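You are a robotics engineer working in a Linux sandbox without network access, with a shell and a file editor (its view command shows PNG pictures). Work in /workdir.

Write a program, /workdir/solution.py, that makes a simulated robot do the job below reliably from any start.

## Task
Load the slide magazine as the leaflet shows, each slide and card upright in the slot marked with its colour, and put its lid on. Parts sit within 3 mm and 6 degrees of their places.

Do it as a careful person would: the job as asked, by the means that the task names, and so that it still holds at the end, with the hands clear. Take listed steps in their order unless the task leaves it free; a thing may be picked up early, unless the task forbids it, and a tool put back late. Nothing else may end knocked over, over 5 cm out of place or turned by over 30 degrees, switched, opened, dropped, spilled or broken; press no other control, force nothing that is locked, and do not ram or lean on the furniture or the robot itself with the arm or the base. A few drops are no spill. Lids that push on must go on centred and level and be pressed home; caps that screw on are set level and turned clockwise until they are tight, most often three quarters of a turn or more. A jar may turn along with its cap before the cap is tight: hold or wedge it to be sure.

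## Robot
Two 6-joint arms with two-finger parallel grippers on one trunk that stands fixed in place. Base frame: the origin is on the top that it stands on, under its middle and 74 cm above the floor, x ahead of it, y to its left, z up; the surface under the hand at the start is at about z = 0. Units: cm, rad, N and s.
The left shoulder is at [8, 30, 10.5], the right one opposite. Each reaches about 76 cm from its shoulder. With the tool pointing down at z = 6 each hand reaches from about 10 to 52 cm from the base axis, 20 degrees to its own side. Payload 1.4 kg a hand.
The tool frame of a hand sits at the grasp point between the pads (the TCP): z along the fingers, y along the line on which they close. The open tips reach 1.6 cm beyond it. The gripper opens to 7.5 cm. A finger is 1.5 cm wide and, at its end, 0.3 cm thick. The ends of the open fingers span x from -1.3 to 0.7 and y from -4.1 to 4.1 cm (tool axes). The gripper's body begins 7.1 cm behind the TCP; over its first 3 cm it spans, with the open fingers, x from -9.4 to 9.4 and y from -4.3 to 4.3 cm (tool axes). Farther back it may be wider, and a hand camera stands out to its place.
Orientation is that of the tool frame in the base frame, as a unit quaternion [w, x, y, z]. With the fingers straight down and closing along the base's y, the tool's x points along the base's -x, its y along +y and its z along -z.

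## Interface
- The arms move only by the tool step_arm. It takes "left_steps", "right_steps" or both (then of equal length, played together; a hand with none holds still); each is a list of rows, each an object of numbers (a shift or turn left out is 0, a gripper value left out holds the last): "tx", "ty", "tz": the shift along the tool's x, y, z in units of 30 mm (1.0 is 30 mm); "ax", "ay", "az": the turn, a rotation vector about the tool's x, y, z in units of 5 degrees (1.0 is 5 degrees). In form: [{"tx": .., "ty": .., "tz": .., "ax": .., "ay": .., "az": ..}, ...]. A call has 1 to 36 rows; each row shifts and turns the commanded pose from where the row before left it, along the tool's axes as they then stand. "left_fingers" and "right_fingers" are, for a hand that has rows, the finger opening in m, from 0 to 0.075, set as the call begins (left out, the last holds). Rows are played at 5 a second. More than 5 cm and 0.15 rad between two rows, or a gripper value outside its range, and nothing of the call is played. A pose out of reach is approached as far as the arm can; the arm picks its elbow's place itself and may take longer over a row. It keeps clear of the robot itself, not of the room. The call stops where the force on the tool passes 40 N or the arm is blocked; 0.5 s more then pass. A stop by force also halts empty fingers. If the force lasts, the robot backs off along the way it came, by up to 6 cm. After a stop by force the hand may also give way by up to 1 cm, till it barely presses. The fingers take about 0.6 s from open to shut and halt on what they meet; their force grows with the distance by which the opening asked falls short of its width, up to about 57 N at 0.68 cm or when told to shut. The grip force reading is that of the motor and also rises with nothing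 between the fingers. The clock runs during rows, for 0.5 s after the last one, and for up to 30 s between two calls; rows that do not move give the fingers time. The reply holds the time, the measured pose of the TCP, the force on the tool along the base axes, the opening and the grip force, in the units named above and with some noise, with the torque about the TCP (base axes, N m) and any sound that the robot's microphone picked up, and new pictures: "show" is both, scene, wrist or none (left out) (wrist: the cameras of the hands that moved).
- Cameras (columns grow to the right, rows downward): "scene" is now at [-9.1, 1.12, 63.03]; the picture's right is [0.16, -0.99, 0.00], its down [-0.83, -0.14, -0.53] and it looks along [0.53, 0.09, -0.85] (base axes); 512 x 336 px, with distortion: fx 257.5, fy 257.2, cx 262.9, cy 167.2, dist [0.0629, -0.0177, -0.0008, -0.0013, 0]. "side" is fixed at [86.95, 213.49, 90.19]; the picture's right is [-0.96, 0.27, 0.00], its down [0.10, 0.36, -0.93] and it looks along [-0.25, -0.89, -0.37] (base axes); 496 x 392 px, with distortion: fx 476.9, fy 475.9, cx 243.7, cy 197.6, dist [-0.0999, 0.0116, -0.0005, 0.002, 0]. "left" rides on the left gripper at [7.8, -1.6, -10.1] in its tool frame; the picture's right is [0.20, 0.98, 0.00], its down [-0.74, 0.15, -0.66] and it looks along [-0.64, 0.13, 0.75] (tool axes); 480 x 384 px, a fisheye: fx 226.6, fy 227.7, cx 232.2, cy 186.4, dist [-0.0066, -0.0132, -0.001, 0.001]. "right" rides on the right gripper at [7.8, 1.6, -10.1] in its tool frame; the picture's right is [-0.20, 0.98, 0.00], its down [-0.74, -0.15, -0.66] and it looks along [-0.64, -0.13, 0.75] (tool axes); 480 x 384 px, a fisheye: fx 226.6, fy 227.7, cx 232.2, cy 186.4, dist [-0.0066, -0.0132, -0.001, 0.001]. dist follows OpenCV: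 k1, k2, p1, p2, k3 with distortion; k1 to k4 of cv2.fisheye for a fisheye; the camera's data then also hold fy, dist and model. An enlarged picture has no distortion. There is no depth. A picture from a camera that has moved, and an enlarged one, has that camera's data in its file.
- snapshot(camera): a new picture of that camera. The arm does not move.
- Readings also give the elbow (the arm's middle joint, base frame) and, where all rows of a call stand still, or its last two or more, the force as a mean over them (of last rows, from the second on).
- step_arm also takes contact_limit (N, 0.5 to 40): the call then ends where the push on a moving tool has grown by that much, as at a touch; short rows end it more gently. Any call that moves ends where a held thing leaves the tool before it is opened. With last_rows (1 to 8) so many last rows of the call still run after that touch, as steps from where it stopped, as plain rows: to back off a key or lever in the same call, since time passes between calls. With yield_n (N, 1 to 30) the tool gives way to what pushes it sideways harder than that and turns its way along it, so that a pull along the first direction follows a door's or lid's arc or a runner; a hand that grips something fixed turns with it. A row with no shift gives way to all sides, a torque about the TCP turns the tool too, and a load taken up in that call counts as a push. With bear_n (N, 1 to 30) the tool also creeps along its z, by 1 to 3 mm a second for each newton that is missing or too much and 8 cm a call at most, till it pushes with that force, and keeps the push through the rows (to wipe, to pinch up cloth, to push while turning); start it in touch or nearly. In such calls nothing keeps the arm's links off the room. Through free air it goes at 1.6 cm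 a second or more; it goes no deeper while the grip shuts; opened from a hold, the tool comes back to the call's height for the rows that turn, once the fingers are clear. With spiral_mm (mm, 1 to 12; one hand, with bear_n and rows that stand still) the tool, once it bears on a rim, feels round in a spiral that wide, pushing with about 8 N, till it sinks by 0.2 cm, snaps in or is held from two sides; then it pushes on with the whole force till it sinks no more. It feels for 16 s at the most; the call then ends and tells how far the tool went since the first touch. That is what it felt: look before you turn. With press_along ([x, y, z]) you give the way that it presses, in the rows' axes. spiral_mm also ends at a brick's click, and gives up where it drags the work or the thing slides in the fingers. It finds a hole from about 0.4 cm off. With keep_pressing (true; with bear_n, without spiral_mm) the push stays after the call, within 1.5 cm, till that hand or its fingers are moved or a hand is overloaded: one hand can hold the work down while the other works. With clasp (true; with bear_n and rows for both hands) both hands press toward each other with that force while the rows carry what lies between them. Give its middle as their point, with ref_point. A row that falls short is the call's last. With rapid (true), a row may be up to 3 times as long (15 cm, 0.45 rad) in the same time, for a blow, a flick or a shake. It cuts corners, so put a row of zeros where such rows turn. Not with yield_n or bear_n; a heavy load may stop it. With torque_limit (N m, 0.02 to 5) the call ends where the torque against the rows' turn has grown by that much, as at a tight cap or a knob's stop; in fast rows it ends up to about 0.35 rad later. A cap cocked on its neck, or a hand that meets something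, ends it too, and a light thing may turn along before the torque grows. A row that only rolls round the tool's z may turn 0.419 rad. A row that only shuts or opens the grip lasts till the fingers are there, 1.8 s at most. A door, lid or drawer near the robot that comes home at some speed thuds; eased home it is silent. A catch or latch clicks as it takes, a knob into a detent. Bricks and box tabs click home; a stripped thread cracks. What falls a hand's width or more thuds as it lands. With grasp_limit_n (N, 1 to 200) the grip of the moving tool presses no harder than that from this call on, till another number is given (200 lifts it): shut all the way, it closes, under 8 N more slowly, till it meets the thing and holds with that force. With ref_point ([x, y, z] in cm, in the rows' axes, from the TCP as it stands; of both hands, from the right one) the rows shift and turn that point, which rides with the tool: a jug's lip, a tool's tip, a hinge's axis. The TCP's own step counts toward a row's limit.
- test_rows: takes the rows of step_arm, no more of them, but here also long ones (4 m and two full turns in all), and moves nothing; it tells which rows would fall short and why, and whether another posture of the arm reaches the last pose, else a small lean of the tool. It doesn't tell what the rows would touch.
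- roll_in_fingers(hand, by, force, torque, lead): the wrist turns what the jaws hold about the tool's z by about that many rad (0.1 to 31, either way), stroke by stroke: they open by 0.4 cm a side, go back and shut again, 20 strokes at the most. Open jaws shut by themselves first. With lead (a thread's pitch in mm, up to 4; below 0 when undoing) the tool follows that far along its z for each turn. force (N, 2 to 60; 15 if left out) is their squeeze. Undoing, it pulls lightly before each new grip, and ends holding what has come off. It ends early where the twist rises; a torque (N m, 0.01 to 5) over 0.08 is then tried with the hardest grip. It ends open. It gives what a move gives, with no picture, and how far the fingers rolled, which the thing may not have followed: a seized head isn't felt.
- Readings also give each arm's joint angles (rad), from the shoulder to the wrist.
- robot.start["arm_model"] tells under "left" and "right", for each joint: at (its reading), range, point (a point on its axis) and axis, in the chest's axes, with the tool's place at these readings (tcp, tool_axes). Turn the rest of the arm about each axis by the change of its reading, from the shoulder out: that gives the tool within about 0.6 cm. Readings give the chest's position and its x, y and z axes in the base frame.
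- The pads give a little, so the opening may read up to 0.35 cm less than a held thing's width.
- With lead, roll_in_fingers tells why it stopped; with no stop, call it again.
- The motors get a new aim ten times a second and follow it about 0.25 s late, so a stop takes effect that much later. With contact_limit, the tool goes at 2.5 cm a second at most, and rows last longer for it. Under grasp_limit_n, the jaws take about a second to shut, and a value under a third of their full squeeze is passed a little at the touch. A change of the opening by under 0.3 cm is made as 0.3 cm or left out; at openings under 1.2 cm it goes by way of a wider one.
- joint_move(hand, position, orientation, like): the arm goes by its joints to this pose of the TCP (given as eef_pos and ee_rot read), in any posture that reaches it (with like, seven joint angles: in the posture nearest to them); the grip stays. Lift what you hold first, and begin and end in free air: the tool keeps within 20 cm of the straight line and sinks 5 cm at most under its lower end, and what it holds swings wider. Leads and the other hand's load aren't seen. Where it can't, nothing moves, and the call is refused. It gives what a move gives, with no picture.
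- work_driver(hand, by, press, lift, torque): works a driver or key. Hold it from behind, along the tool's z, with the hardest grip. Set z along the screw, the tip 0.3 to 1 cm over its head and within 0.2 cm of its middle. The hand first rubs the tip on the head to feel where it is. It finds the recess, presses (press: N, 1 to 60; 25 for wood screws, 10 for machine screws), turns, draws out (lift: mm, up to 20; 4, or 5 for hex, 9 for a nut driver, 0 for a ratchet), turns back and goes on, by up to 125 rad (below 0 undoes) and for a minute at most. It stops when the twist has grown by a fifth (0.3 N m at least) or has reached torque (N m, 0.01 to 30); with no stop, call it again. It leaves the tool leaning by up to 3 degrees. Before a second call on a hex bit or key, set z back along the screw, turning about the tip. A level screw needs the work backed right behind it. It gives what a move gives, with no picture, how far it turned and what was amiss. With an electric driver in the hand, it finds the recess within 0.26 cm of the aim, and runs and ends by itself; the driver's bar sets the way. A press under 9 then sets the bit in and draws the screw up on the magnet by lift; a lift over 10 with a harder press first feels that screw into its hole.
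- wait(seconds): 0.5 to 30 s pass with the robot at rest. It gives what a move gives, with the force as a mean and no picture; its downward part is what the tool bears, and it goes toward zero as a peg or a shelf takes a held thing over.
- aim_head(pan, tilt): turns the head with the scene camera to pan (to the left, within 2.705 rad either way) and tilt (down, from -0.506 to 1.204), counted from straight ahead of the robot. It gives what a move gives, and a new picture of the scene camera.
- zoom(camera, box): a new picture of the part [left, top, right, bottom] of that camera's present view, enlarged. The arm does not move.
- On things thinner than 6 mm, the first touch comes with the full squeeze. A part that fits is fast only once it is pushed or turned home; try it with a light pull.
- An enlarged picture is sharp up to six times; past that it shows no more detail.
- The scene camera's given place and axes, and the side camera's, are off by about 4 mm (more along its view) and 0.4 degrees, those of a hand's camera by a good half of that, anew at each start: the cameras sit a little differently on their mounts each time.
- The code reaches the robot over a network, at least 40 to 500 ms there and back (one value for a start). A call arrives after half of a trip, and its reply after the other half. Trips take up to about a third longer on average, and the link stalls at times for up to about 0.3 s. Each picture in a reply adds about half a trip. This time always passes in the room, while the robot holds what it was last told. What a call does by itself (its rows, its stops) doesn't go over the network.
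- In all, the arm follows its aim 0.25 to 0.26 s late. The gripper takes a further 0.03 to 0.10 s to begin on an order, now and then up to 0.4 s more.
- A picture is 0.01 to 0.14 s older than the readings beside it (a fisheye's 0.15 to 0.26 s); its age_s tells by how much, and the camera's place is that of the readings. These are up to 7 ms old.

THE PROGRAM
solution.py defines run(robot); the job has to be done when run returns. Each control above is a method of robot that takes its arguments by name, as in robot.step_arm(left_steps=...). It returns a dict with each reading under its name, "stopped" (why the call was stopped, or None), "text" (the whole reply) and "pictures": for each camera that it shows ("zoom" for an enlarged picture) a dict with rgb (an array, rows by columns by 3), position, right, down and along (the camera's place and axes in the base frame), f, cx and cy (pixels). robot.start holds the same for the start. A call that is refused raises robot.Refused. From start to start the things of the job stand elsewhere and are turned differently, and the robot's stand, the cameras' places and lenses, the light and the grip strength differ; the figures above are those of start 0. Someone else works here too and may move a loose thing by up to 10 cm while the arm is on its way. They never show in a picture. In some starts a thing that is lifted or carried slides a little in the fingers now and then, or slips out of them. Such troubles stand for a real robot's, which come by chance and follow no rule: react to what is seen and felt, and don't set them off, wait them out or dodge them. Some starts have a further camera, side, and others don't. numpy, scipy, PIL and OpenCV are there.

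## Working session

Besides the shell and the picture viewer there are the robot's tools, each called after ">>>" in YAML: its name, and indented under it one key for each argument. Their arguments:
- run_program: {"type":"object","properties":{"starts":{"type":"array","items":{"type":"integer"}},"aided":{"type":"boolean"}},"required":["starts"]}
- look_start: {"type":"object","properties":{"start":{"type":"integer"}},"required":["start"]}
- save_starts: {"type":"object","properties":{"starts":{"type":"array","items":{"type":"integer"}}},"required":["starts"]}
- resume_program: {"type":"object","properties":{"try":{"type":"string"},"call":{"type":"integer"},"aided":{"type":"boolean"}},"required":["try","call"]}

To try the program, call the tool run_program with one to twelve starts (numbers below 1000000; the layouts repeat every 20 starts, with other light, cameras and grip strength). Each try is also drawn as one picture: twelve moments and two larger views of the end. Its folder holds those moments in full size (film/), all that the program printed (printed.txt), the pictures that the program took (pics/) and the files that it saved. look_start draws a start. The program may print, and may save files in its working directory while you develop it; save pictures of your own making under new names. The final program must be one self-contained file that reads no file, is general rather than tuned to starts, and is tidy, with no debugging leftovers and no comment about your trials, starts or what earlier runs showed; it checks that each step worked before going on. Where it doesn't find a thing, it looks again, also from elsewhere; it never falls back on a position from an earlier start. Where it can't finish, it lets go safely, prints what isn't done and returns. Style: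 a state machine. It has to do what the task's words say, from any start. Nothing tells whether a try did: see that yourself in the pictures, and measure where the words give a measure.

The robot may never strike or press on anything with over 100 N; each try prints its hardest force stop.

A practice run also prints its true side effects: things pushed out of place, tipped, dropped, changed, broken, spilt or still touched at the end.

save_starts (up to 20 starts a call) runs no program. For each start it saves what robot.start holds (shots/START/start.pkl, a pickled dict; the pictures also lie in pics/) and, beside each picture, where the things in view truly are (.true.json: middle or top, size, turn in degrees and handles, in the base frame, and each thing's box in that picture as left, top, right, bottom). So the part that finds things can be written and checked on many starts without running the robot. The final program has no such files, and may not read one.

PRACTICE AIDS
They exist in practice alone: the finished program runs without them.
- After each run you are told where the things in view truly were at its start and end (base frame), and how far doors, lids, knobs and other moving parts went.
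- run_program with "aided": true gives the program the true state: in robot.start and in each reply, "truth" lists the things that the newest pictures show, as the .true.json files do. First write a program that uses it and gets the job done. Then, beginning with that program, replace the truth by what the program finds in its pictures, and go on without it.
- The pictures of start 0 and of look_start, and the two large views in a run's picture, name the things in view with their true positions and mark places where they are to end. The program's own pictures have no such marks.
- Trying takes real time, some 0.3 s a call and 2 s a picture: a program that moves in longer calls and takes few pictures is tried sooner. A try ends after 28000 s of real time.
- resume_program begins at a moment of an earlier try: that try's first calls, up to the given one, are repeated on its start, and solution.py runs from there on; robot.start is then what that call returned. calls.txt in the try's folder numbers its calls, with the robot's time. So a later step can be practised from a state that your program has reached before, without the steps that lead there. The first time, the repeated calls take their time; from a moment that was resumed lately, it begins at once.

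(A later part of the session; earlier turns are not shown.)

```bash
cd /workdir/dev; cat p0_head.py p1_geom.py p2_kin.py p3_fit.py
```

```text
from functools import cached_property

import cv2
import numpy as np
from scipy.optimize import least_squares, linear_sum_assignment
from scipy.spatial.transform import Rotation

# ---------------------------------------------------------------- poses and cameras

UP = np.array([0.0, 0.0, 1.0])


def turn(vector):
    return Rotation.from_rotvec(vector).as_matrix()


def turn_of(R):
    return Rotation.from_matrix(R).as_rotvec()


def pose(R=np.eye(3), p=(0, 0, 0)):
    T = np.eye(4)
    T[:3, :3], T[:3, 3] = R, p
    return T


def shift(x=0.0, y=0.0, z=0.0):
    return pose(p=(x, y, z))


def flat(x, y, yaw, z=0.0):
    return pose(turn([0, 0, yaw]), (x, y, z))


def twist(v):
    return pose(turn(v[3:]), v[:3])


def untwist(T):
    return np.r_[T[:3, 3], turn_of(T[:3, :3])]


def inv(T):
    return pose(T[:3, :3].T, -T[:3, :3].T @ T[:3, 3])


def apply(T, points):
    return np.asarray(points, float) @ T[:3, :3].T + T[:3, 3]


def heading(T):
    return float(np.arctan2(T[1, 0] - T[0, 1], T[0, 0] + T[1, 1]))


def levelled(T, z=0.0):
    return flat(T[0, 3], T[1, 3], heading(T), z)


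def apart(A, B):
    """Distance (cm) and angle (rad) between two poses."""
    return np.linalg.norm(A[:3, 3] - B[:3, 3]), np.linalg.norm(turn_of(A[:3, :3].T @ B[:3, :3]))


def between(A, B, share):
    return A @ twist(share * untwist(inv(A) @ B))


def wrap(angle, period=2 * np.pi):
    return (angle + period / 2) % period - period / 2


def grid(*axes):
    return np.stack(np.meshgrid(*axes, indexing="ij"), -1).reshape(-1, len(axes))


HALF_TURN = flat(0, 0, np.pi)


class Picture:
    """A picture with its lens; T is the camera's pose as the robot reads it."""

    def __init__(self, data):
        self.rgb = np.asarray(data["rgb"])
        self.height, self.width = self.rgb.shape[:2]
        axes = np.c_[data["right"], data["down"], data["along"]]
        self.T = pose(Rotation.from_matrix(axes).as_matrix(), data["position"])
        self.f = np.array([data["f"], data.get("fy", data["f"])], float)
        self.c = np.array([data["cx"], data["cy"]], float)
        self.model, self.k = data.get("model"), data.get("dist")
        self.blurs = {}

    def pixels(self, X):
        """Pixels of points that are given in the camera's frame."""
        xy, z = X[..., :2], X[..., 2:]
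        if self.model == "fisheye":
            r = np.maximum(np.linalg.norm(xy, axis=-1, keepdims=True), 1e-9)
            t = np.arctan2(r, z)
            xy = xy / r * t * (1 + sum(k * t ** (2 * i + 2) for i, k in enumerate(self.k)))
        else:
            xy = xy / np.maximum(z, 1e-3)
            if self.model == "radial":
                r2 = np.minimum((xy ** 2).sum(-1, keepdims=True), 2.5)
                xy = xy * (1 + self.k[0] * r2 + self.k[1] * r2 ** 2)
        return xy * self.f + self.c

    def project(self, points):
        return self.pixels(apply(inv(self.T), points))

    def rays(self, uv):
        """Directions, in the camera's frame, through these pixels."""
        want = (np.asarray(uv, float) - self.c) / self.f
        xy = want.copy()
        for _ in range(8):
            r2 = (xy ** 2).sum(-1, keepdims=True)
            xy = want / (1 + self.k[0] * r2 + self.k[1] * r2 ** 2) if self.model else want
        if self.model == "fisheye":
            t = np.maximum(np.linalg.norm(xy, axis=-1, keepdims=True), 1e-9)
            return np.concatenate([xy / t * np.sin(t), np.cos(t)], -1)
        return np.concatenate([xy, np.ones_like(xy[..., :1])], -1)

    def on_level(self, uv, z):
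        """Where the rays through these pixels meet the level z."""
        d = self.rays(uv) @ self.T[:3, :3].T
        return self.T[:3, 3] + d * ((z - self.T[2, 3]) / np.minimum(d[..., 2:], -1e-3))

    def frame(self, X, margin=0.02):
        """The box whose enlargement shows these points, which are given in the camera's frame."""
        slopes, size = np.clip(X[:, :2] / np.maximum(X[:, 2:], 1), -1.6, 1.6), [self.width, self.height] * 2
        want = np.r_[slopes.min(0) - margin, slopes.max(0) + margin]
        aim = want.copy()
        for _ in range(8):
            x, y = (aim[:2] + aim[2:]) / 2
            sides = self.pixels(np.array([[aim[0], y, 1], [x, aim[1], 1], [aim[2], y, 1], [x, aim[3], 1]]))
            box = np.clip(sides[range(4), [0, 1, 0, 1]], [0, 0, 24, 24], np.subtract(size, [24, 24, 0, 0]))
            got = self.rays(grid(box[::2], box[1::2]))
            got = got[:, :2] / np.maximum(got[:, 2:], 0.2)
            aim += 0.6 * (want - np.r_[got.min(0), got.max(0)])
        box[2:] = np.maximum(box[2:], box[:2] + 24)
        return [int(v) for v in box.round()]

    def inside(self, uv, margin=1.0):
        return ((uv >= margin) & (uv <= np.array([self.width, self.height]) - 1 - margin)).all(-1)

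    def cast(self):
        """The light's colour and strength, going by the yellow table top."""
        rgb = self.rgb[::6, ::6].reshape(-1, 3) / 255
        top = (rgb[:, 1] > 0.75 * rgb[:, 0]) & (rgb[:, 2] < 0.8 * rgb[:, 1]) & (rgb[:, 1] > 0.4)
        return np.median(rgb[top], axis=0) / TOP if top.sum() > 50 else np.ones(3)

    @cached_property
    def softness(self):
        """How many times wider its edges are than those of a sharp picture."""
        grey = self.rgb.mean(2, dtype=np.float32)
        fine, coarse = (cv2.dilate(np.hypot(*np.gradient(cv2.GaussianBlur(grey, (0, 0), blur))), np.ones((5, 5))) + 1e-3
                        for blur in (0.7, 2.5))
        return float(np.clip(3.1 * np.median((coarse / fine)[coarse >= np.percentile(coarse, 92)]), 1, 1.8))

    def sample(self, uv, blur=0.7):
        """Colours (0..1) at these pixels."""
        if blur not in self.blurs:
            self.blurs[blur] = cv2.GaussianBlur(self.rgb.astype(np.float32) / 255, (0, 0), blur)
        count = uv.size // 2
        at = np.zeros((count // 1024 + 1, 1024, 2), np.float32)
        at.reshape(-1, 2)[:count] = np.clip(uv.reshape(-1, 2), -9, 9999)
        out = cv2.remap(self.blurs[blur], at, None, cv2.INTER_LINEAR, borderMode=cv2.BORDER_REPLICATE)
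        return out.reshape(-1, 3)[:count].reshape(uv.shape[:-1] + (3,))


class Box:
    """A box about the origin of T, with half sizes, and its colour where that is known."""

    def __init__(self, T, half, colour=None):
        self.T, self.half, self.colour = T, np.asarray(half, float), colour

    @classmethod
    def spanning(cls, low, high, colour=None):
        low, high = np.array(low, float), np.array(high, float)
        return cls(shift(*(low + high) / 2), np.abs(high - low) / 2, colour)

    def at(self, T):
        return Box(T @ self.T, self.half, self.colour)

    def grown(self, by):
        return Box(self.T, self.half + by, self.colour)

    def corners(self):
        return apply(self.T, grid([-1, 1], [-1, 1], [-1, 1]) * self.half)

    def distance(self, points):
        d = np.abs((points - self.T[:3, 3]) @ self.T[:3, :3]) - self.half
        return np.linalg.norm(np.maximum(d, 0), axis=-1) + np.minimum(d.max(-1), 0)

    def depth(self, points):
        """Where the rays from the origin through these points enter the box, as shares of the way to them."""
        eye, d = inv(self.T)[:3, 3], points @ self.T[:3, :3]
        d = np.where(np.abs(d) < 1e-9, 1e-9, d)
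        t0, t1 = (-self.half - eye) / d, (self.half - eye) / d
        enter, leave = np.minimum(t0, t1).max(-1), np.maximum(t0, t1).min(-1)
        return np.where((leave > enter) & (enter > 0), enter, np.inf)


def seen(points, boxes):
    """Whether points can be seen from the origin, past these boxes."""
    return np.all([np.ones(len(points), bool)] + [box.depth(points) > 1 for box in boxes], axis=0)

# ---------------------------------------------------------------- the arms' geometry

JOINTS = [0, 1, 3, 4, 5, 6]
TIP = 1.6


def about(axis, angle):
    """A stack of rotations about one coordinate axis."""
    R = np.zeros(np.shape(angle) + (3, 3))
    i, j = (axis + 1) % 3, (axis + 2) % 3
    R[..., axis, axis] = 1
    R[..., i, i] = R[..., j, j] = np.cos(angle)
    R[..., j, i] = np.sin(angle)
    R[..., i, j] = -R[..., j, i]
    return R


class Chain:
    """Closed-form kinematics of one arm, and the balls that stand for its bulk."""

    def __init__(self, start, hand):
        model = start["arm_model"][hand]
        chest = np.array(start["chest position"], float)
        q, points = np.array(model["at"])[JOINTS], np.array(model["point"])[JOINTS] + chest
        self.limits = np.array(model["range"])[JOINTS]
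        self.side = float(np.sign(model["axis"][0][2]))
        self.foot = np.array([points[0, 0], points[0, 1], 0.0])
        shoulder, elbow, wrist, bend = (points[1:5] - self.foot) @ about(2, self.side * q[0])
        self.shoulder = shoulder * [1, 0, 1]
        self.upper, self.fore = np.linalg.norm(elbow - shoulder), np.linalg.norm(wrist - elbow)
        self.kink = np.arctan2(*(wrist - elbow)[::2]) - q[1] - q[2]
        self.neck = (bend - wrist) @ about(1, q[1:4].sum())[:, 2]
        self.tool = np.zeros(3)
        T = self.forward(q)
        self.tool = (np.array(model["tcp"]) + chest - T[:3, 3]) @ T[:3, :3]
        camera = Picture(start["pictures"][hand]).T
        self.camera = inv(self.forward(q)) @ camera

    def frames(self, q):
        """Positions and axes of the upper arm, forearm, wrist and tool."""
        q = np.asarray(q, float)
        swing = about(2, self.side * q[..., 0])
        p1, R1 = self.foot + swing @ self.shoulder, swing @ about(1, q[..., 1])
        p2, R2 = p1 + self.upper * R1[..., 2], R1 @ about(1, q[..., 2] + self.kink)
        p3, R3 = p2 + self.fore * R2[..., 2], R2 @ about(1, q[..., 3] - self.kink)
        R4 = R3 @ about(0, self.side * (q[..., 4] - np.pi / 2)) @ about(2, self.side * q[..., 5])
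        return (p1, R1), (p2, R2), (p3, R3), (p3 + self.neck * R3[..., 2] + R4 @ self.tool, R4)

    def forward(self, q):
        p, R = self.frames(q)[3]
        T = np.zeros(p.shape[:-1] + (4, 4))
        T[..., :3, :3], T[..., :3, 3], T[..., 3, 3] = R, p, 1
        return T

    def jacobian(self, q):
        """Shift and turn of the TCP along the base axes, for each joint."""
        (p1, R1), (p2, _), (p3, R3), (p, R) = self.frames(q)
        bend = p3 + self.neck * R3[:, 2]
        axes = np.array([self.side * UP, R1[:, 1], R1[:, 1], R1[:, 1], self.side * R3[:, 0], self.side * R[:, 2]])
        return np.vstack([np.cross(axes, p - np.array([self.foot, p1, p2, p3, bend, bend])).T, axes.T])

    def inverse(self, T):
        """Joint angles for these poses, and the room (rad) to the nearest limit; below 0 is out of reach."""
        R = T[..., :3, :3]
        bend = T[..., :3, 3] - R @ self.tool - self.foot
        yaw = np.arctan2(bend[..., 1], bend[..., 0])
        local = about(2, -yaw) @ R
        pitch = np.arctan2(local[..., 0, 2], local[..., 2, 2]) % (2 * np.pi)
        lean = -np.arcsin(np.clip(local[..., 1, 2], -1, 1))
        rest = about(0, -lean) @ about(1, -pitch) @ local
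        out = np.hypot(bend[..., 0], bend[..., 1]) - self.neck * np.sin(pitch) - self.shoulder[0]
        up = bend[..., 2] - self.neck * np.cos(pitch) - self.shoulder[2]
        cos = (out ** 2 + up ** 2 - self.upper ** 2 - self.fore ** 2) / (2 * self.upper * self.fore)
        fold = np.arccos(np.clip(cos, -1, 1))
        lift = np.arctan2(out, up) - np.arctan2(self.fore * np.sin(fold), self.upper + self.fore * np.cos(fold))
        q = np.stack([self.side * yaw, lift, fold - self.kink, pitch - lift - fold + self.kink,
                      np.pi / 2 + self.side * lean, self.side * np.arctan2(rest[..., 1, 0], rest[..., 0, 0])], -1)
        return q, np.where(cos > 1, -0.3 - (cos - 1), self.room(q))

    def room(self, q):
        room = np.minimum(q - self.limits[:, 0], self.limits[:, 1] - q).min(-1)
        out = (self.shoulder[0] + self.upper * np.sin(q[..., 1]) + self.fore * np.sin(q[..., 1] + q[..., 2] + self.kink)
               + self.neck * np.sin(q[..., 1:4].sum(-1)))
        return np.minimum(np.minimum(room, q[..., 2] + self.kink - 0.3), (out - 6) / 25)

    def hand_balls(self, opening):
        """Balls (x, y, z, radius) that fill the hand, in the tool frame."""
        balls = [(-4.45, 0, z, 3.1) for z in (-16.5, -14, -11.5)]
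        balls += [(x, y, -8.7, 1.8) for x in (-7.6, -4.3, -0.8) for y in (-2.8, 0, 2.8)]
        lens = self.camera[:3, 3]
        balls += [(*lens, 2.2), (*(lens + [-3.5, 0, -0.8]), 1.0), (*(lens + [-6, 0, -1.3]), 1.0)]
        for z, back, radius in ((1.2, -0.3, 0.4), (0.3, -0.9, 0.45), (-0.8, -1.6, 0.55), (-2.2, -2.6, 0.75),
                                (-4.0, -4.2, 1.0), (-6.2, -8.2, 1.15)):
            for x in np.linspace(back, 0.1, 2 + int(-back / 2)):
                balls += [(x, s * (opening / 2 + radius - 0.2), z, radius) for s in (-1, 1)]
        return np.array(balls)

    def balls(self, q, hand):
        """Centres and radii of the whole arm's balls; those of the links come first."""
        links = ([(0, 0, z, 4.2) for z in (4, 9, 14, 19)] + [(0, 0, self.upper, 5.0)],
                 [(-4.5, 0, 4, 4.8), (-3.5, 0, 9, 4.0), (-2.3, 0, 14.5, 3.8), (-1, 0, 20, 3.8)],
                 [(0, 0, 0, 4.6), (-3.5, 0, 4, 3.4), (-3.5, 0, self.neck, 3.6), (0, 0, self.neck, 3.6)], hand)
        centres = [p[..., None, :] + np.asarray(b)[:, :3] @ np.swapaxes(R, -1, -2)
                   for (p, R), b in zip(self.frames(q), links)]
        return np.concatenate(centres, -2), np.concatenate([np.asarray(b)[:, 3] for b in links])

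# ---------------------------------------------------------------- fitting a shape to a picture

class Shape:
    """What a thing looks like: short pieces of its edges, spots of known colour, and its solid boxes."""

    def __init__(self, boxes=(), ground=None):
        self.edges, self.spots, self.boxes, self.ground = np.zeros((0, 13)), np.zeros((0, 9)), list(boxes), ground

    def line(self, a, b, weight=1.0, piece=0.7, across=(0, 0, 0), step=(0, 0, 0)):
        """An edge; step is the change of colour when it is crossed along across, where that is known."""
        a, b = np.array(a, float), np.array(b, float)
        n = max(1, round(np.linalg.norm(b - a) / piece))
        rows = [np.r_[a + (b - a) * (i + 0.5) / n, (b - a) * 0.4 / n, across, step, weight] for i in range(n)]
        self.edges = np.vstack([self.edges, rows])

    def outline(self, box, weight=1.0, piece=0.7, axes=(0, 1, 2)):
        corners = box.corners()
        for axis in axes:
            bit = 4 >> axis
            for i in range(8):
                if not i & bit:
                    self.line(corners[i], corners[i | bit], weight, piece)

    def sticker(self, x0, x1, y0, y1, z, step):
        """The rim of a flat coloured patch that faces up."""
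        for a, b, across in (((x0, y0), (x1, y0), (0, 1)), ((x0, y1), (x1, y1), (0, -1)),
                             ((x0, y0), (x0, y1), (1, 0)), ((x1, y0), (x1, y1), (-1, 0))):
            self.line((*a, z), (*b, z), min(1.0, 2 * np.linalg.norm(step)), 0.75, (*across, 0), step)

    def paint(self, points, colour, facing=(0, 0, 0)):
        self.spots = np.vstack([self.spots, np.c_[points, np.tile(np.r_[colour, facing], (len(points), 1))]])

    @staticmethod
    def agreement(got, spots):
        """For each row of colours, how well its pattern agrees with that of the spots, up to 1."""
        if len(spots) < 6:
            return np.zeros(len(got))
        want = hue_space(spots[:, 3:6])
        want, got = want - want.mean(0), got - got.mean(1, keepdims=True)
        return (got * want).sum((1, 2)) / np.sqrt(((got ** 2).sum((1, 2)) + 1e-3) * (want ** 2).sum() + 1e-9)

    def corners(self):
        return np.vstack([box.corners() for box in self.boxes])

    def filling(self):
        """Small balls (x, y, z, radius) over the first box."""
        box = self.boxes[0]
        points = grid(*[np.linspace(-h, h, 1 + int(np.ceil(h))) if h > 0.5 else [0] for h in box.half])
        return np.c_[apply(box.T, points), np.full(len(points), 0.2)]

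    def add(self, other, T):
        """Takes in the edges and boxes of another shape."""
        edges = other.edges.copy()
        edges[:, :3] = apply(T, edges[:, :3])
        edges[:, 3:6], edges[:, 6:9] = edges[:, 3:6] @ T[:3, :3].T, edges[:, 6:9] @ T[:3, :3].T
        self.edges = np.vstack([self.edges, edges])
        self.boxes += [box.at(T) for box in other.boxes]


class PlainShape(Shape):
    """A shape of one colour."""

    @staticmethod
    def agreement(got, spots):
        """For each row of colours, how nearly each face has an even shade of the spots' colour, up to 1."""
        total = np.zeros(len(got))
        for facing in np.unique(spots[:, 6:], axis=0):
            face, want = got[:, (spots[:, 6:] == facing).all(1)], hue_space(spots[0, 3:6])
            middle = np.median(face, axis=1, keepdims=True)
            size = np.linalg.norm(middle, axis=2) + 1e-3
            uneven = ((face - middle) ** 2).sum(2) / (0.2 * size + 0.04) ** 2
            unlike = (np.linalg.norm(np.cross(middle, want), axis=2) / size / np.linalg.norm(want) / 0.6) ** 2
            total += (1 / (1 + uneven) / (1 + unlike)).sum(1)
        return (total + 1.5) / (len(spots) + 3)


class Match:
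    """A shape's pose T in the camera's frame, with the share of its edges that were seen there."""

    def __init__(self, T, score=0.0, colour=0.0, merit=-1.0, information=None, pull=None):
        self.T, self.score, self.colour, self.merit, self.information, self.pull = T, score, colour, merit, information, pull


class Fitter:
    """Finds a shape in a picture, near the pose T (camera's frame); other boxes, in that frame, hide parts of it."""

    def __init__(self, picture, shape, T, hiding=()):
        self.picture, self.shape, self.T, self.hiding = picture, shape, T, list(hiding)
        self.edges = shape.edges if shape.ground is None else self.shaded()

    def shaded(self):
        """The edges, each with the step between the colours of the boxes, or the ground, on its two sides."""
        e, R, boxes = self.shape.edges.copy(), self.T[:3, :3], self.shape.boxes
        X = apply(self.T, e[:, :3])
        across = np.cross(X, e[:, 3:6] @ R.T)
        across /= np.linalg.norm(across, axis=1, keepdims=True) + 1e-9
        colours = np.array([box.colour for box in boxes] + [self.shape.ground])
        before, after = (colours[np.argmin([box.at(self.T).depth(X + side * across) for box in boxes]
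                                           + [np.full(len(X), 9.0)], axis=0)] for side in (-0.06, 0.06))
        size = np.linalg.norm(after - before, axis=1)
        e[:, 6:9], e[:, 9:12] = across @ R, (after - before) * (size[:, None] > 0.35)
        e[:, 12] *= np.where(size > 0, 1.5, 0.4)
        return e

    def visible(self, T, points):
        X = apply(T, points)
        boxes = [box.at(T).grown(-0.02) for box in self.shape.boxes] + self.hiding
        return (X[:, 2] > 1) & self.picture.inside(self.picture.pixels(X), 3) & seen(X, boxes)

    def moves(self, T, points):
        """Pixels of the points, and how they move with a small twist of the shape."""
        uv = self.picture.pixels(apply(T, points))
        steps = np.eye(6) * 1e-3
        return uv, np.stack([self.picture.pixels(apply(T @ twist(s), points)) - uv for s in steps], -1) * 1e3

    def pieces(self, T):
        """The edges in view, their pixel spans and their pixel normals."""
        e = self.edges
        e = e[self.visible(T, np.vstack([e[:, :3] + e[:, 3:6], e[:, :3] - e[:, 3:6]])).reshape(2, -1).all(0)]
        uv = self.picture.pixels(apply(T, e[:, :3]))
        span = self.picture.pixels(apply(T, e[:, :3] + e[:, 3:6])) - uv
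        length = np.linalg.norm(span, axis=1, keepdims=True)
        normal = span[:, ::-1] * [1, -1] / np.maximum(length, 1e-6)
        across = self.picture.pixels(apply(T, e[:, :3] + 0.01 * e[:, 6:9])) - uv
        normal *= np.where((across * normal).sum(1, keepdims=True) < 0, -1, 1)
        X, along = apply(T, e[:, :3]), e[:, 3:6] @ T[:3, :3].T
        facing = np.linalg.norm(np.cross(X, along), axis=1) / np.linalg.norm(X, axis=1) / np.linalg.norm(along, axis=1)
        e[:, 12] *= np.minimum(1, 1.5 * facing)
        keep = length[:, 0] > 0.2
        return e[keep], span[keep], normal[keep]

    @staticmethod
    def strength(change, step):
        """How much a change of colour over a pixel is like the edge's own, from 0 to 1."""
        size = np.linalg.norm(step, axis=-1)
        g = np.where(size > 0, np.maximum((change * step).sum(-1), 0) / (size + 1e-9), np.linalg.norm(change, axis=-1))
        return g ** 2 / (g ** 2 + (0.028 + 0.025 * size) ** 2), g

    def landings(self, T, twists, points):
        """The pixels of the points for each twist of the shape."""
        X = points @ np.swapaxes(T[:3, :3] @ turn(twists[:, 3:]), 1, 2) + apply(T, twists[:, :3])[:, None]
        return self.picture.pixels(X)

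    def likeness(self, T, twists, spots, blur):
        """For each twist of the shape, how well the spots' colours agree with the picture."""
        at = self.landings(T, twists, spots[:, :3])
        return self.shape.agreement(hue_space(self.picture.sample(at, 1.0 if spots[:, 6:].any() else blur)), spots)

    def spots(self, T):
        """The spots in view, but for those on faces that are seen edge on."""
        spots = self.shape.spots[self.visible(T, self.shape.spots[:, :3])]
        back = inv(T)[:3, 3] - spots[:, :3]
        return spots[(back * spots[:, 6:]).sum(1) >= 0.07 * np.linalg.norm(back, axis=1) * spots[:, 6:].any(1)]

    def search(self, spread, keep, tries):
        """The best few poses within the spread (a covariance of twists), looked for from coarse to fine."""
        random = np.random.default_rng(0)
        values, axes = np.linalg.eigh(spread)
        root = axes * np.sqrt(np.maximum(values, 0))
        (e, _, normal), spots = self.pieces(self.T), self.spots(self.T)
        if len(e) < 6:
            return []

        def merit(units, blur):
            at = self.landings(self.T, units @ root.T, e[:, :3])
            change = self.picture.sample(at + normal * blur, blur) - self.picture.sample(at - normal * blur, blur)
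            return (self.strength(change * 0.3, e[:, 9:12])[0] @ e[:, 12] / e[:, 12].sum()
                    + self.likeness(self.T, units @ root.T, spots, blur) - 0.004 * (units ** 2).sum(1))

        J = self.moves(self.T, e[:, :3])[1].reshape(-1, 6) @ root
        gains, ways = np.linalg.eigh(J.T @ J / len(e))
        gains, blurs = np.sqrt(np.maximum(gains, 1e-9)), [1.0, 1.0, 1.5]
        while np.maximum(1, 3 * gains / blurs[-1]).prod() > tries:
            blurs.append(1.5 * blurs[-1])
        units = random.normal(size=(tries, 6)) * 1.4
        scores, found = np.concatenate([merit(part, blurs[-1]) for part in np.array_split(units, 8)]), []
        for _ in range(3 * keep):
            best = units[np.argmax(scores)]
            scores[np.linalg.norm((units - best) @ ways * gains, axis=1) < 3 * blurs[-1]] = -9
            for blur in [blurs[-1]] + blurs[::-1]:
                near = best + random.normal(size=(90, 6)) * np.minimum(1.2 * blur / gains, 0.5) @ ways.T
                near[0] = best
                values = merit(near, blur)
                best = near[np.argmax(values)]
            found.append((values.max(), self.T @ twist(root @ best)))
        return [T for _, T in sorted(found, key=lambda pair: -pair[0])[:keep]]

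    def offsets(self, T, window):
        """For each edge in view: the offset (px) to the likeliest edge of the picture, its strength and its lever."""
        e, span, normal = self.pieces(T)
        uv, J = self.moves(T, e[:, :3])
        d = np.arange(-2.5 * window - 1.5, 2.5 * window + 1.6, 0.5)
        at = (uv[:, None, None] + d[:, None, None] * normal[:, None, None]
              + np.linspace(-1, 1, 7)[:, None] * span[:, None, None])
        profile = self.picture.sample(at).mean(2)
        power, g = self.strength((profile[:, 2:] - profile[:, :-2]) * self.picture.softness, e[:, None, 9:12])
        d = d[2:-2]
        low, mid, high = g[:, :-2], g[:, 1:-1], g[:, 2:]
        merit = np.where((mid >= low) & (mid > high), power[:, 1:-1] * np.exp(-0.5 * (d / window) ** 2), 0)
        rows, best = np.arange(len(e)), merit.argmax(1)
        fine = 0.25 * (high - low)[rows, best] / np.maximum((2 * mid - low - high)[rows, best], 1e-6)
        power = np.where(merit[rows, best] > 0, power[rows, best + 1], 0)
        return d[best] + np.clip(fine, -0.25, 0.25), power, e[:, 12], np.einsum("ni,nij->nj", normal, J)

    def refine(self, T, spread, windows=(4, 3, 2, 1.5, 1.2, 1, 1)):
        """Draws the edges onto those of the picture, from T on."""
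        prior = np.linalg.inv(spread + np.eye(6) * 1e-9)
        for window in windows:
            if len(self.pieces(T)[0]) < 6:
                return Match(T)
            d, power, weight, J = self.offsets(T, window)
            away = untwist(inv(self.T) @ T)
            step = np.zeros(6)
            for _ in range(4):
                w = weight * power / (1 + ((d - J @ step) / (0.6 * window)) ** 2) ** 2
                information = J.T @ (J * w[:, None])
                step = np.linalg.solve(information + prior, J.T @ (w * d) - prior @ away)
            T = T @ twist(step)
        d -= J @ step
        score = weight @ (power * np.exp(-0.5 * (d / self.picture.softness) ** 2)) / weight.sum()
        colour = self.likeness(T, np.zeros((1, 6)), self.spots(T), 0.7)[0]
        shown = min(1.0, weight.sum() / max(self.pieces(self.T)[0][:, 12].sum(), 1))
        return Match(T, score, colour, (score + colour) * (0.7 + 0.3 * shown), information, J.T @ (w * d))

    def find(self, spread, keep=3, tries=2400):
        matches = [self.refine(T, spread) for T in [self.T] + self.search(spread, keep, tries)]
        return max(matches, key=lambda m: m.merit)


def sweep(picture, eye, shape, vacant, keep, margin):
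    """The likeliest few vacant places of a shape on the whole table, by its colours and those of the bare top round it."""
    (x, y, z), t = np.abs(shape.boxes[0].corners()).max(0) + [margin, margin, 0], np.linspace(-1, 1, 7)
    spots = shape.spots[::1 + len(shape.spots) // 90, :6]
    if margin:
        ring = np.vstack([grid(x * t, [-y, y], [z / 2]), grid([-x, x], y * t, [z / 2])])
        spots = np.vstack([spots, np.c_[ring, np.tile(TOP, (len(ring), 1))]])
    xs, ys, pad = np.arange(-35.0, 121), np.arange(-100.0, 101), 30
    levels = {z: hue_space(picture.sample(picture.pixels(apply(inv(eye), grid(xs, ys, [z]))), 1.0))
              .reshape(len(xs), len(ys), 3) for z in set(spots[:, 2])}
    want = hue_space(spots[:, 3:]).astype(np.float32)
    want -= want.mean(0)
    yaws, scores = np.arange(48) * np.pi / 24, []
    for yaw in yaws:
        cells = apply(flat(pad, pad, yaw), spots[:, :3]).round().astype(int)
        got = np.stack([levels[z][i:i - 2 * pad, j:j - 2 * pad] for (i, j, _), z in zip(cells, spots[:, 2])])
        got -= got.mean(0)
        scores.append(np.einsum("nxyc,nc->xy", got, want) / (np.einsum("nxyc,nxyc->xy", got, got) + (want ** 2).sum()))
    xs, ys = xs[pad:-pad], ys[pad:-pad]
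    scores = np.ravel(np.reshape(scores, (len(yaws), -1)) * vacant(grid(xs, ys, [2.0])))
    places, found = grid(yaws, xs, ys), []
    for _ in range(keep):
        yaw, x, y = places[scores.argmax()]
        found.append(flat(x, y, yaw))
        scores[(np.hypot(*(places[:, 1:] - (x, y)).T) < 8) & (np.abs(wrap(places[:, 0] - yaw, np.pi)) < 0.6)] = -1
    return found


def hue_space(rgb):
    """Colours in terms that count hue for more than brightness."""
    return rgb @ np.array([[0.35, 1.0, 0.6], [0.35, -1.0, 0.6], [0.35, 0.0, -1.2]], np.float32)


def spread_of(cm, degrees):
    """A covariance of twists from the standard deviations along and about the axes."""
    return np.diag(np.r_[np.broadcast_to(cm, 3), np.radians(np.broadcast_to(degrees, 3))] ** 2)


def carried(spread, T):
    """The spread of twists in one frame, as twists of the frame that lies at T in it."""
    R, (x, y, z) = T[:3, :3], T[:3, 3]
    A = np.block([[R.T, R.T @ np.array([[0, z, -y], [-z, 0, x], [y, -x, 0]])], [np.zeros((3, 3)), R.T]])
    return A @ spread @ A.T
```

```bash
cd /workdir/dev; cat p4_kit.py p5_belief.py
```

```text
# ---------------------------------------------------------------- the kit

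ORDER = ("brown", "grey", "pink", "green", "purple", "orange", "card",
         "black", "teal", "red", "white", "blue", "yellow", "card")
PALETTE = {name: np.array(rgb) / 255 for name, rgb in {
    "brown": (112, 62, 42), "grey": (140, 140, 140), "pink": (232, 125, 165), "green": (50, 135, 50),
    "purple": (110, 55, 145), "orange": (245, 120, 35), "card": (228, 195, 125), "black": (52, 52, 50),
    "teal": (40, 170, 155), "red": (205, 45, 42), "white": (235, 232, 222), "blue": (50, 75, 175),
    "yellow": (240, 205, 35)}.items()}
PLATE, WALL, LABEL = np.array([0.76, 0.74, 0.69]), np.array([0.62, 0.59, 0.5]), np.array([0.82, 0.2, 0.19])
WOOD, TOP, TINT = np.array([0.42, 0.22, 0.13]), np.array([0.85, 0.78, 0.42]), np.array([0.62, 0.65, 0.52])
PAPER, BLACK = np.array([0.88, 0.85, 0.75]), np.array([0.13, 0.13, 0.13])

DECK, FLOOR, LEDGE, RIM = 1.62, 1.6, 2.6, 3.81
SLIDE = np.array([2.5, 0.15, 2.5])
GROOVES = ((-3.3, 0.8), (3.3, 2.0))
SEATS = [shift(x, y, z + SLIDE[2]) for (y, z), xs in zip(GROOVES, ((-12, -4, 4, 12), (-8, 0, 8))) for x in xs]
LID_BODY, LID_BAR = Box.spanning((-3.3, -6.35, 0), (3.3, 6.35, 5.6)), Box.spanning((-0.6, -2.48, 5.6), (0.6, 2.48, 7.18))
LID_SEAT = shift(0, 0.8, LEDGE)


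def slot(k):
    """Where the middle of a slide is, in the magazine's frame, when it stands in slot k."""
    return shift(0, 5.99 - 0.8 * k, FLOOR + SLIDE[2])


def magazine_shape():
    """x runs along the slots, y from the label to the far end."""
    s = Shape([Box.spanning((-5.4, -8.25, 0), (5.4, 8.25, DECK)), Box.spanning((-3.38, -5.62, 0), (3.38, 7.18, LEDGE)),
               Box.spanning((-2.95, -5.19, 0), (2.95, 6.77, 3.42)),
               *[Box.spanning((x - 0.03, -5.0, 0), (x + 0.03, 6.6, RIM)) for x in (-2.75, 2.75)],
               *[Box.spanning((-2.75, y - 0.03, 0), (2.75, y + 0.03, RIM)) for y in (-5.0, 6.6)]])
    s.sticker(-2.99, 2.99, -7.91, -6.0, DECK, LABEL - PLATE)
    s.paint(grid(np.linspace(-2.7, 2.7, 7), [-7.7, -6.25], [DECK]), LABEL)
    s.paint(grid([-4.8, -3.8, 3.8, 4.8], [-7.5, -6.5, -5.5, 7.0, 7.7], [DECK]), PLATE)
    s.paint(grid([-2.4, 0, 2.4], np.linspace(-4, 6, 5), [3.6]), WALL)
    for side in (-1, 1):
        for k, name in enumerate(ORDER):
            y = slot(k)[1, 3]
            s.sticker(*sorted((side * 3.57, side * 5.08)), y - 0.35, y + 0.35, DECK, PALETTE[name] - PLATE)
            s.paint(grid(side * np.array([3.95, 4.4, 4.85]), [y], [DECK]), PALETTE[name])
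            if k:
                crest = (side * 2.03, y + 0.4, 3.75)
                s.line(crest, (side * 2.6, *crest[1:]), 0.4)
                for flank in (y + 0.18, y + 0.62):
                    s.line((crest[0], flank, 3.42), (side * 2.6, flank, 3.42), 0.3)
                    s.line((crest[0], flank, 3.42), crest, 0.3)
        for x, z in ((3.38, LEDGE), (2.94, 3.65), (2.75, RIM)):
            s.line((side * x, -5, z), (side * x, 6.6, z), 0.5)
    for y in (-5.62, 7.18):
        s.line((-3.2, y, LEDGE), (3.2, y, LEDGE), 0.3)
    return s


def rack_shape():
    """x runs along the two grooves; the one at +y is a step higher."""
    s = Shape([Box.spanning((-15, -4.5, 0), (15, 4.5, 0.8), WOOD), Box.spanning((-15, 2.13, 0.8), (15, 4.5, 2.0), WOOD),
               *[Box.spanning((-15, y + side * 0.21, z), (15, y + side * 0.96, z + 1.2), WOOD)
                 for y, z in GROOVES for side in (-1, 1)]], TOP)
    for box in s.boxes:
        s.outline(box, 0.7, 1.5, axes=[0])
        s.outline(box, 1.0, 0.8, axes=[1, 2])
    along = np.linspace(-14, 14, 15)
    for y, z in ((-3.9, 2.0), (-1.2, 0.8), (1.0, 0.8), (2.7, 3.2), (3.9, 3.2)):
        s.paint(grid(along, [y], [z]), WOOD)
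    s.paint(grid(along, [-5.6, 5.6], [0]), TOP)
    s.paint(grid([-16.5, 16.5], [-3, 0, 3], [0]), TOP)
    return s


def slide_shape(name):
    """x runs along the top edge and y through the faces."""
    colour = PALETTE.get(name, WOOD + 0.1)
    tab = [Box.spanning((-1.25, -0.15, 2.5), (1.25, 0.15, 3.4), colour)] * (name == "card")
    s = PlainShape([Box(np.eye(4), SLIDE, colour)] + tab)
    for box in s.boxes:
        trimmed = box.grown(-0.012)
        s.outline(trimmed, 0.5, 0.6, axes=[0, 2])
        s.outline(trimmed, 2.0, axes=[1])
    window = Box(shift(0, 0, 1.05), (2.05, 0, 0.7)) if tab else Box(np.eye(4), (1.765, 0, 1.21))
    along = np.linspace(-2.35, 2.35, 20)
    s.paint(grid(along, [0], [2.5]), colour, UP)
    for side in (-1, 1):
        s.paint(grid([2.5 * side], [0], along), colour, (side, 0, 0))
        for frame in (grid(along[::2], [0.15 * side], [-2, 2.1]), grid([-2.22, 2.22], [0.15 * side], along[3:-3:2])):
            s.paint(frame, colour, (0, side, 0))
        s.outline(window.at(shift(0, 0.15 * side)), 0.15, axes=[0])
        s.outline(window.at(shift(0, 0.15 * side)), 0.3, axes=[2])
    return s


def loaded(rack, slides):
    """The shape of a rack with slides in it; each is a name and a pose."""
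    s = Shape(rack.boxes, TOP)
    s.edges, s.spots = rack.edges, rack.spots
    for name, T in slides:
        s.add(slide_shape(name), T)
        if name in PALETTE:
            frame = np.vstack([grid([-2.1, 2.1], [-0.15, 0.15], [0, 1, 2]), grid([-1, 0, 1], [-0.15, 0.15], [2]),
                               grid([-2.5, 2.5], [0], [0, 1, 2]), grid([-2, -1.5, 1.5, 2], [0], [2.5])])
            s.paint(apply(T, frame), 0.85 * PALETTE[name])
    return s


def lid_shape():
    s = Shape([LID_BODY, LID_BAR])
    for box in s.boxes:
        s.outline(box)
    s.paint(grid([-2.6, 2.6], np.linspace(-5.5, 5.5, 6), [5.6]), TINT)
    s.paint(grid([-1, 1], [-5.5, -4.5, 4.5, 5.5], [5.6]), TINT)
    s.paint(grid([0], np.linspace(-1.9, 1.9, 8), [7.18]), BLACK)
    return s


def leaflet_shape():
    """The board leans back along y from its foot on the x axis; a plate and a prop stand behind it."""
    board, wide, high = pose(turn([1.05, 0, 0]), (0, 0, 0.2)), 19.5, 30.4
    s = Shape([Box(board @ shift(0, high / 2, -1.55), (wide, high / 2, 1.5)),
               Box.spanning((-wide, 4, 0), (wide, 19, 6)), Box.spanning((-wide, 10, 0), (wide, 19, 16))])
    s.outline(Box(board @ shift(0, high / 2), (wide, high / 2, 0)), 0.5, 2.0, axes=[0, 1])
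    drawings = np.vstack([grid([-0.74, -0.23, 0.26, 0.75], [0.44, 0.73], [0]), grid([-0.12, 0.6], [0.15], [0])])
    blanks = np.vstack([grid([-0.45, 0.05, 0.53], [0.52, 0.8], [0]), grid([-0.45, 0.3, 0.85], [0.08, 0.2], [0]),
                        grid([0.3, 0.6, 0.9], [0.95], [0])])
    for places, colour in ((drawings, PAPER * 0.6), (blanks, PAPER)):
        for aside in (-0.7, 0.7):
            s.paint(apply(board, places * [wide, high, 0] + [aside, 0, 0]), colour)
    s.paint(grid(np.linspace(-wide, wide, 9), [-2.0], [0]), TOP)
    s.paint(grid([-wide - 2.5, wide + 2.5], [0, 2, 4], [0]), TOP)
    return s


def fingers_shape(opening):
    """The fingers' outline as the hand's camera sees it when they are wide open, in the tool frame."""
    s, darker = Shape(), np.full(3, -0.2)
    for side in (-1, 1):
        heel, toe, nail, waist, root, back = [(x, side * (opening / 2 + y), z) for x, y, z in (
            (-0.57, 0, 1.44), (0.73, 0, 1.44), (0.73, 0.26, 1.44), (0.75, 0.72, -1.26), (0.95, 1.43, -3.5), (-4.49, 0, -4))]
        s.line(toe, heel, 1, 0.4, (0, 0, -1), darker)
        s.line(heel, back, 1, 0.5, (1, 0, 0), darker)
        s.line(toe, nail, 2, 0.4, (0, 0, -1), darker)
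        s.line(nail, waist, 1, 0.4, (0, -side, 0), darker)
        s.line(waist, root, 1, 0.5, (0, -side, 0), darker)
    return s


def colour_misfits(picture, T, hiding):
    """How unlike the colour of each slot a slide's top edge and its face are, as far as they are in view."""
    aside = inv(T)[1, 3] / np.linalg.norm(T[:3, 3])
    edge, y = grid([-2.2, -1.9, -1.6, 1.6, 1.9, 2.2], [0], [2.5]), 0.15 * np.sign(aside)
    face = np.vstack([grid(np.linspace(-2.2, 2.2, 9), [y], [2.1]), grid([-2.2, 2.2], [y], [-0.5, 0.3, 1.1])])
    light, misfits = np.linspace(-1, 0.4, 15)[:, None], []
    for points, usual, tint in [(edge, 0, 0)] + [(face, -0.3, np.array([-0.15, 0, 0.45]))] * int(abs(aside) > 0.15):
        X = apply(T, points)
        got = picture.sample(picture.pixels(X), 0.5)[seen(X, hiding) & picture.inside(picture.pixels(X))]
        gains = np.exp(light + np.minimum(light, 0) * tint) * picture.cast()
        want = np.minimum(gains[:, None] * [PALETTE[name] for name in ORDER], 1)
        misfit = np.linalg.norm(hue_space(got[:, None, None] - want), axis=-1) + 0.3 * np.abs(light - usual)
        if len(got) > 2:
            misfits.append(np.median(misfit.min(1), axis=0))
    return misfits


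def sort_by_colour(misfits):
    """Which of the slides goes in each slot, and by how much the next best choice falls behind."""
    costs = np.array([np.mean(rows, axis=0) if rows else np.zeros(len(ORDER)) for rows in misfits]).T
    slots, order = linear_sum_assignment(costs)
    totals = []
    for name, i in zip(ORDER, order):
        barred = costs.copy()
        barred[np.array(ORDER) == name, i] = 9
        totals.append(barred[linear_sum_assignment(barred)].sum())
    return order, min(totals) - costs[slots, order].sum()

# ---------------------------------------------------------------- what is known

FIT_NOISE = spread_of(0.025, 0.2)


class Belief:
    """One Kalman filter for the errors of the arms, the cameras and the things' poses."""

    def __init__(self):
        self.mean, self.cov, self.rows = np.zeros(0), np.zeros((0, 0)), {}

    def __getitem__(self, key):
        return self.mean[self.rows[key]]

    def renew(self, key, spread, keep=0.0):
        """Forgets all but a share of what is known under this key."""
        if key not in self.rows:
            self.rows[key] = np.arange(len(spread)) + len(self.mean)
            self.mean, self.cov = np.pad(self.mean, (0, len(spread))), np.pad(self.cov, (0, len(spread)))
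        rows = self.rows[key]
        self.mean[rows] *= keep
        self.cov[rows] *= keep
        self.cov[:, rows] *= keep
        self.loosen(key, (1 - keep ** 2) * spread)

    def loosen(self, key, spread):
        self.cov[np.ix_(self.rows[key], self.rows[key])] += spread

    def expect(self, keys, predict):
        """A predicted pose, how it turns on each error, and its spread."""
        T, H = predict(), np.zeros((6, len(self.mean)))
        for row in np.concatenate([self.rows[key] for key in keys]):
            self.mean[row] += 1e-4
            H[:, row] = untwist(inv(T) @ predict()) / 1e-4
            self.mean[row] -= 1e-4
        return T, H, H @ self.cov @ H.T + FIT_NOISE

    def learn(self, keys, predict, match):
        soften, before = np.linalg.inv(np.eye(6) + match.information @ FIT_NOISE), self.mean
        information, pull = soften @ match.information, soften @ match.pull
        for _ in range(3):
            T, H, _ = self.expect(keys, predict)
            away = untwist(inv(match.T) @ T) + H @ (before - self.mean)
            gain = self.cov @ H.T @ np.linalg.inv(np.eye(6) + information @ H @ self.cov @ H.T)
            self.mean = before + gain @ (pull - information @ away)
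        self.cov -= gain @ information @ H @ self.cov
        self.cov = (self.cov + self.cov.T) / 2


class Thing:
    """A thing on the table or in a hand; its pose is kept in the frame of its holder."""

    def __init__(self, belief, name, shape, T, spread, holder=None):
        self.belief, self.name, self.shape = belief, name, shape
        self.put(T, spread, holder)

    def put(self, T, spread, holder=None):
        self.base, self.holder = T, holder
        self.belief.renew(self, spread)

    @property
    def local(self):
        return self.base @ twist(self.belief[self])

    @property
    def T(self):
        return self.holder.T @ self.local if self.holder else self.local

    @property
    def keys(self):
        return [self] + (self.holder.keys if self.holder else [])

    def boxes(self):
        T = self.T
        return [box.at(T) for box in self.shape.boxes]
```

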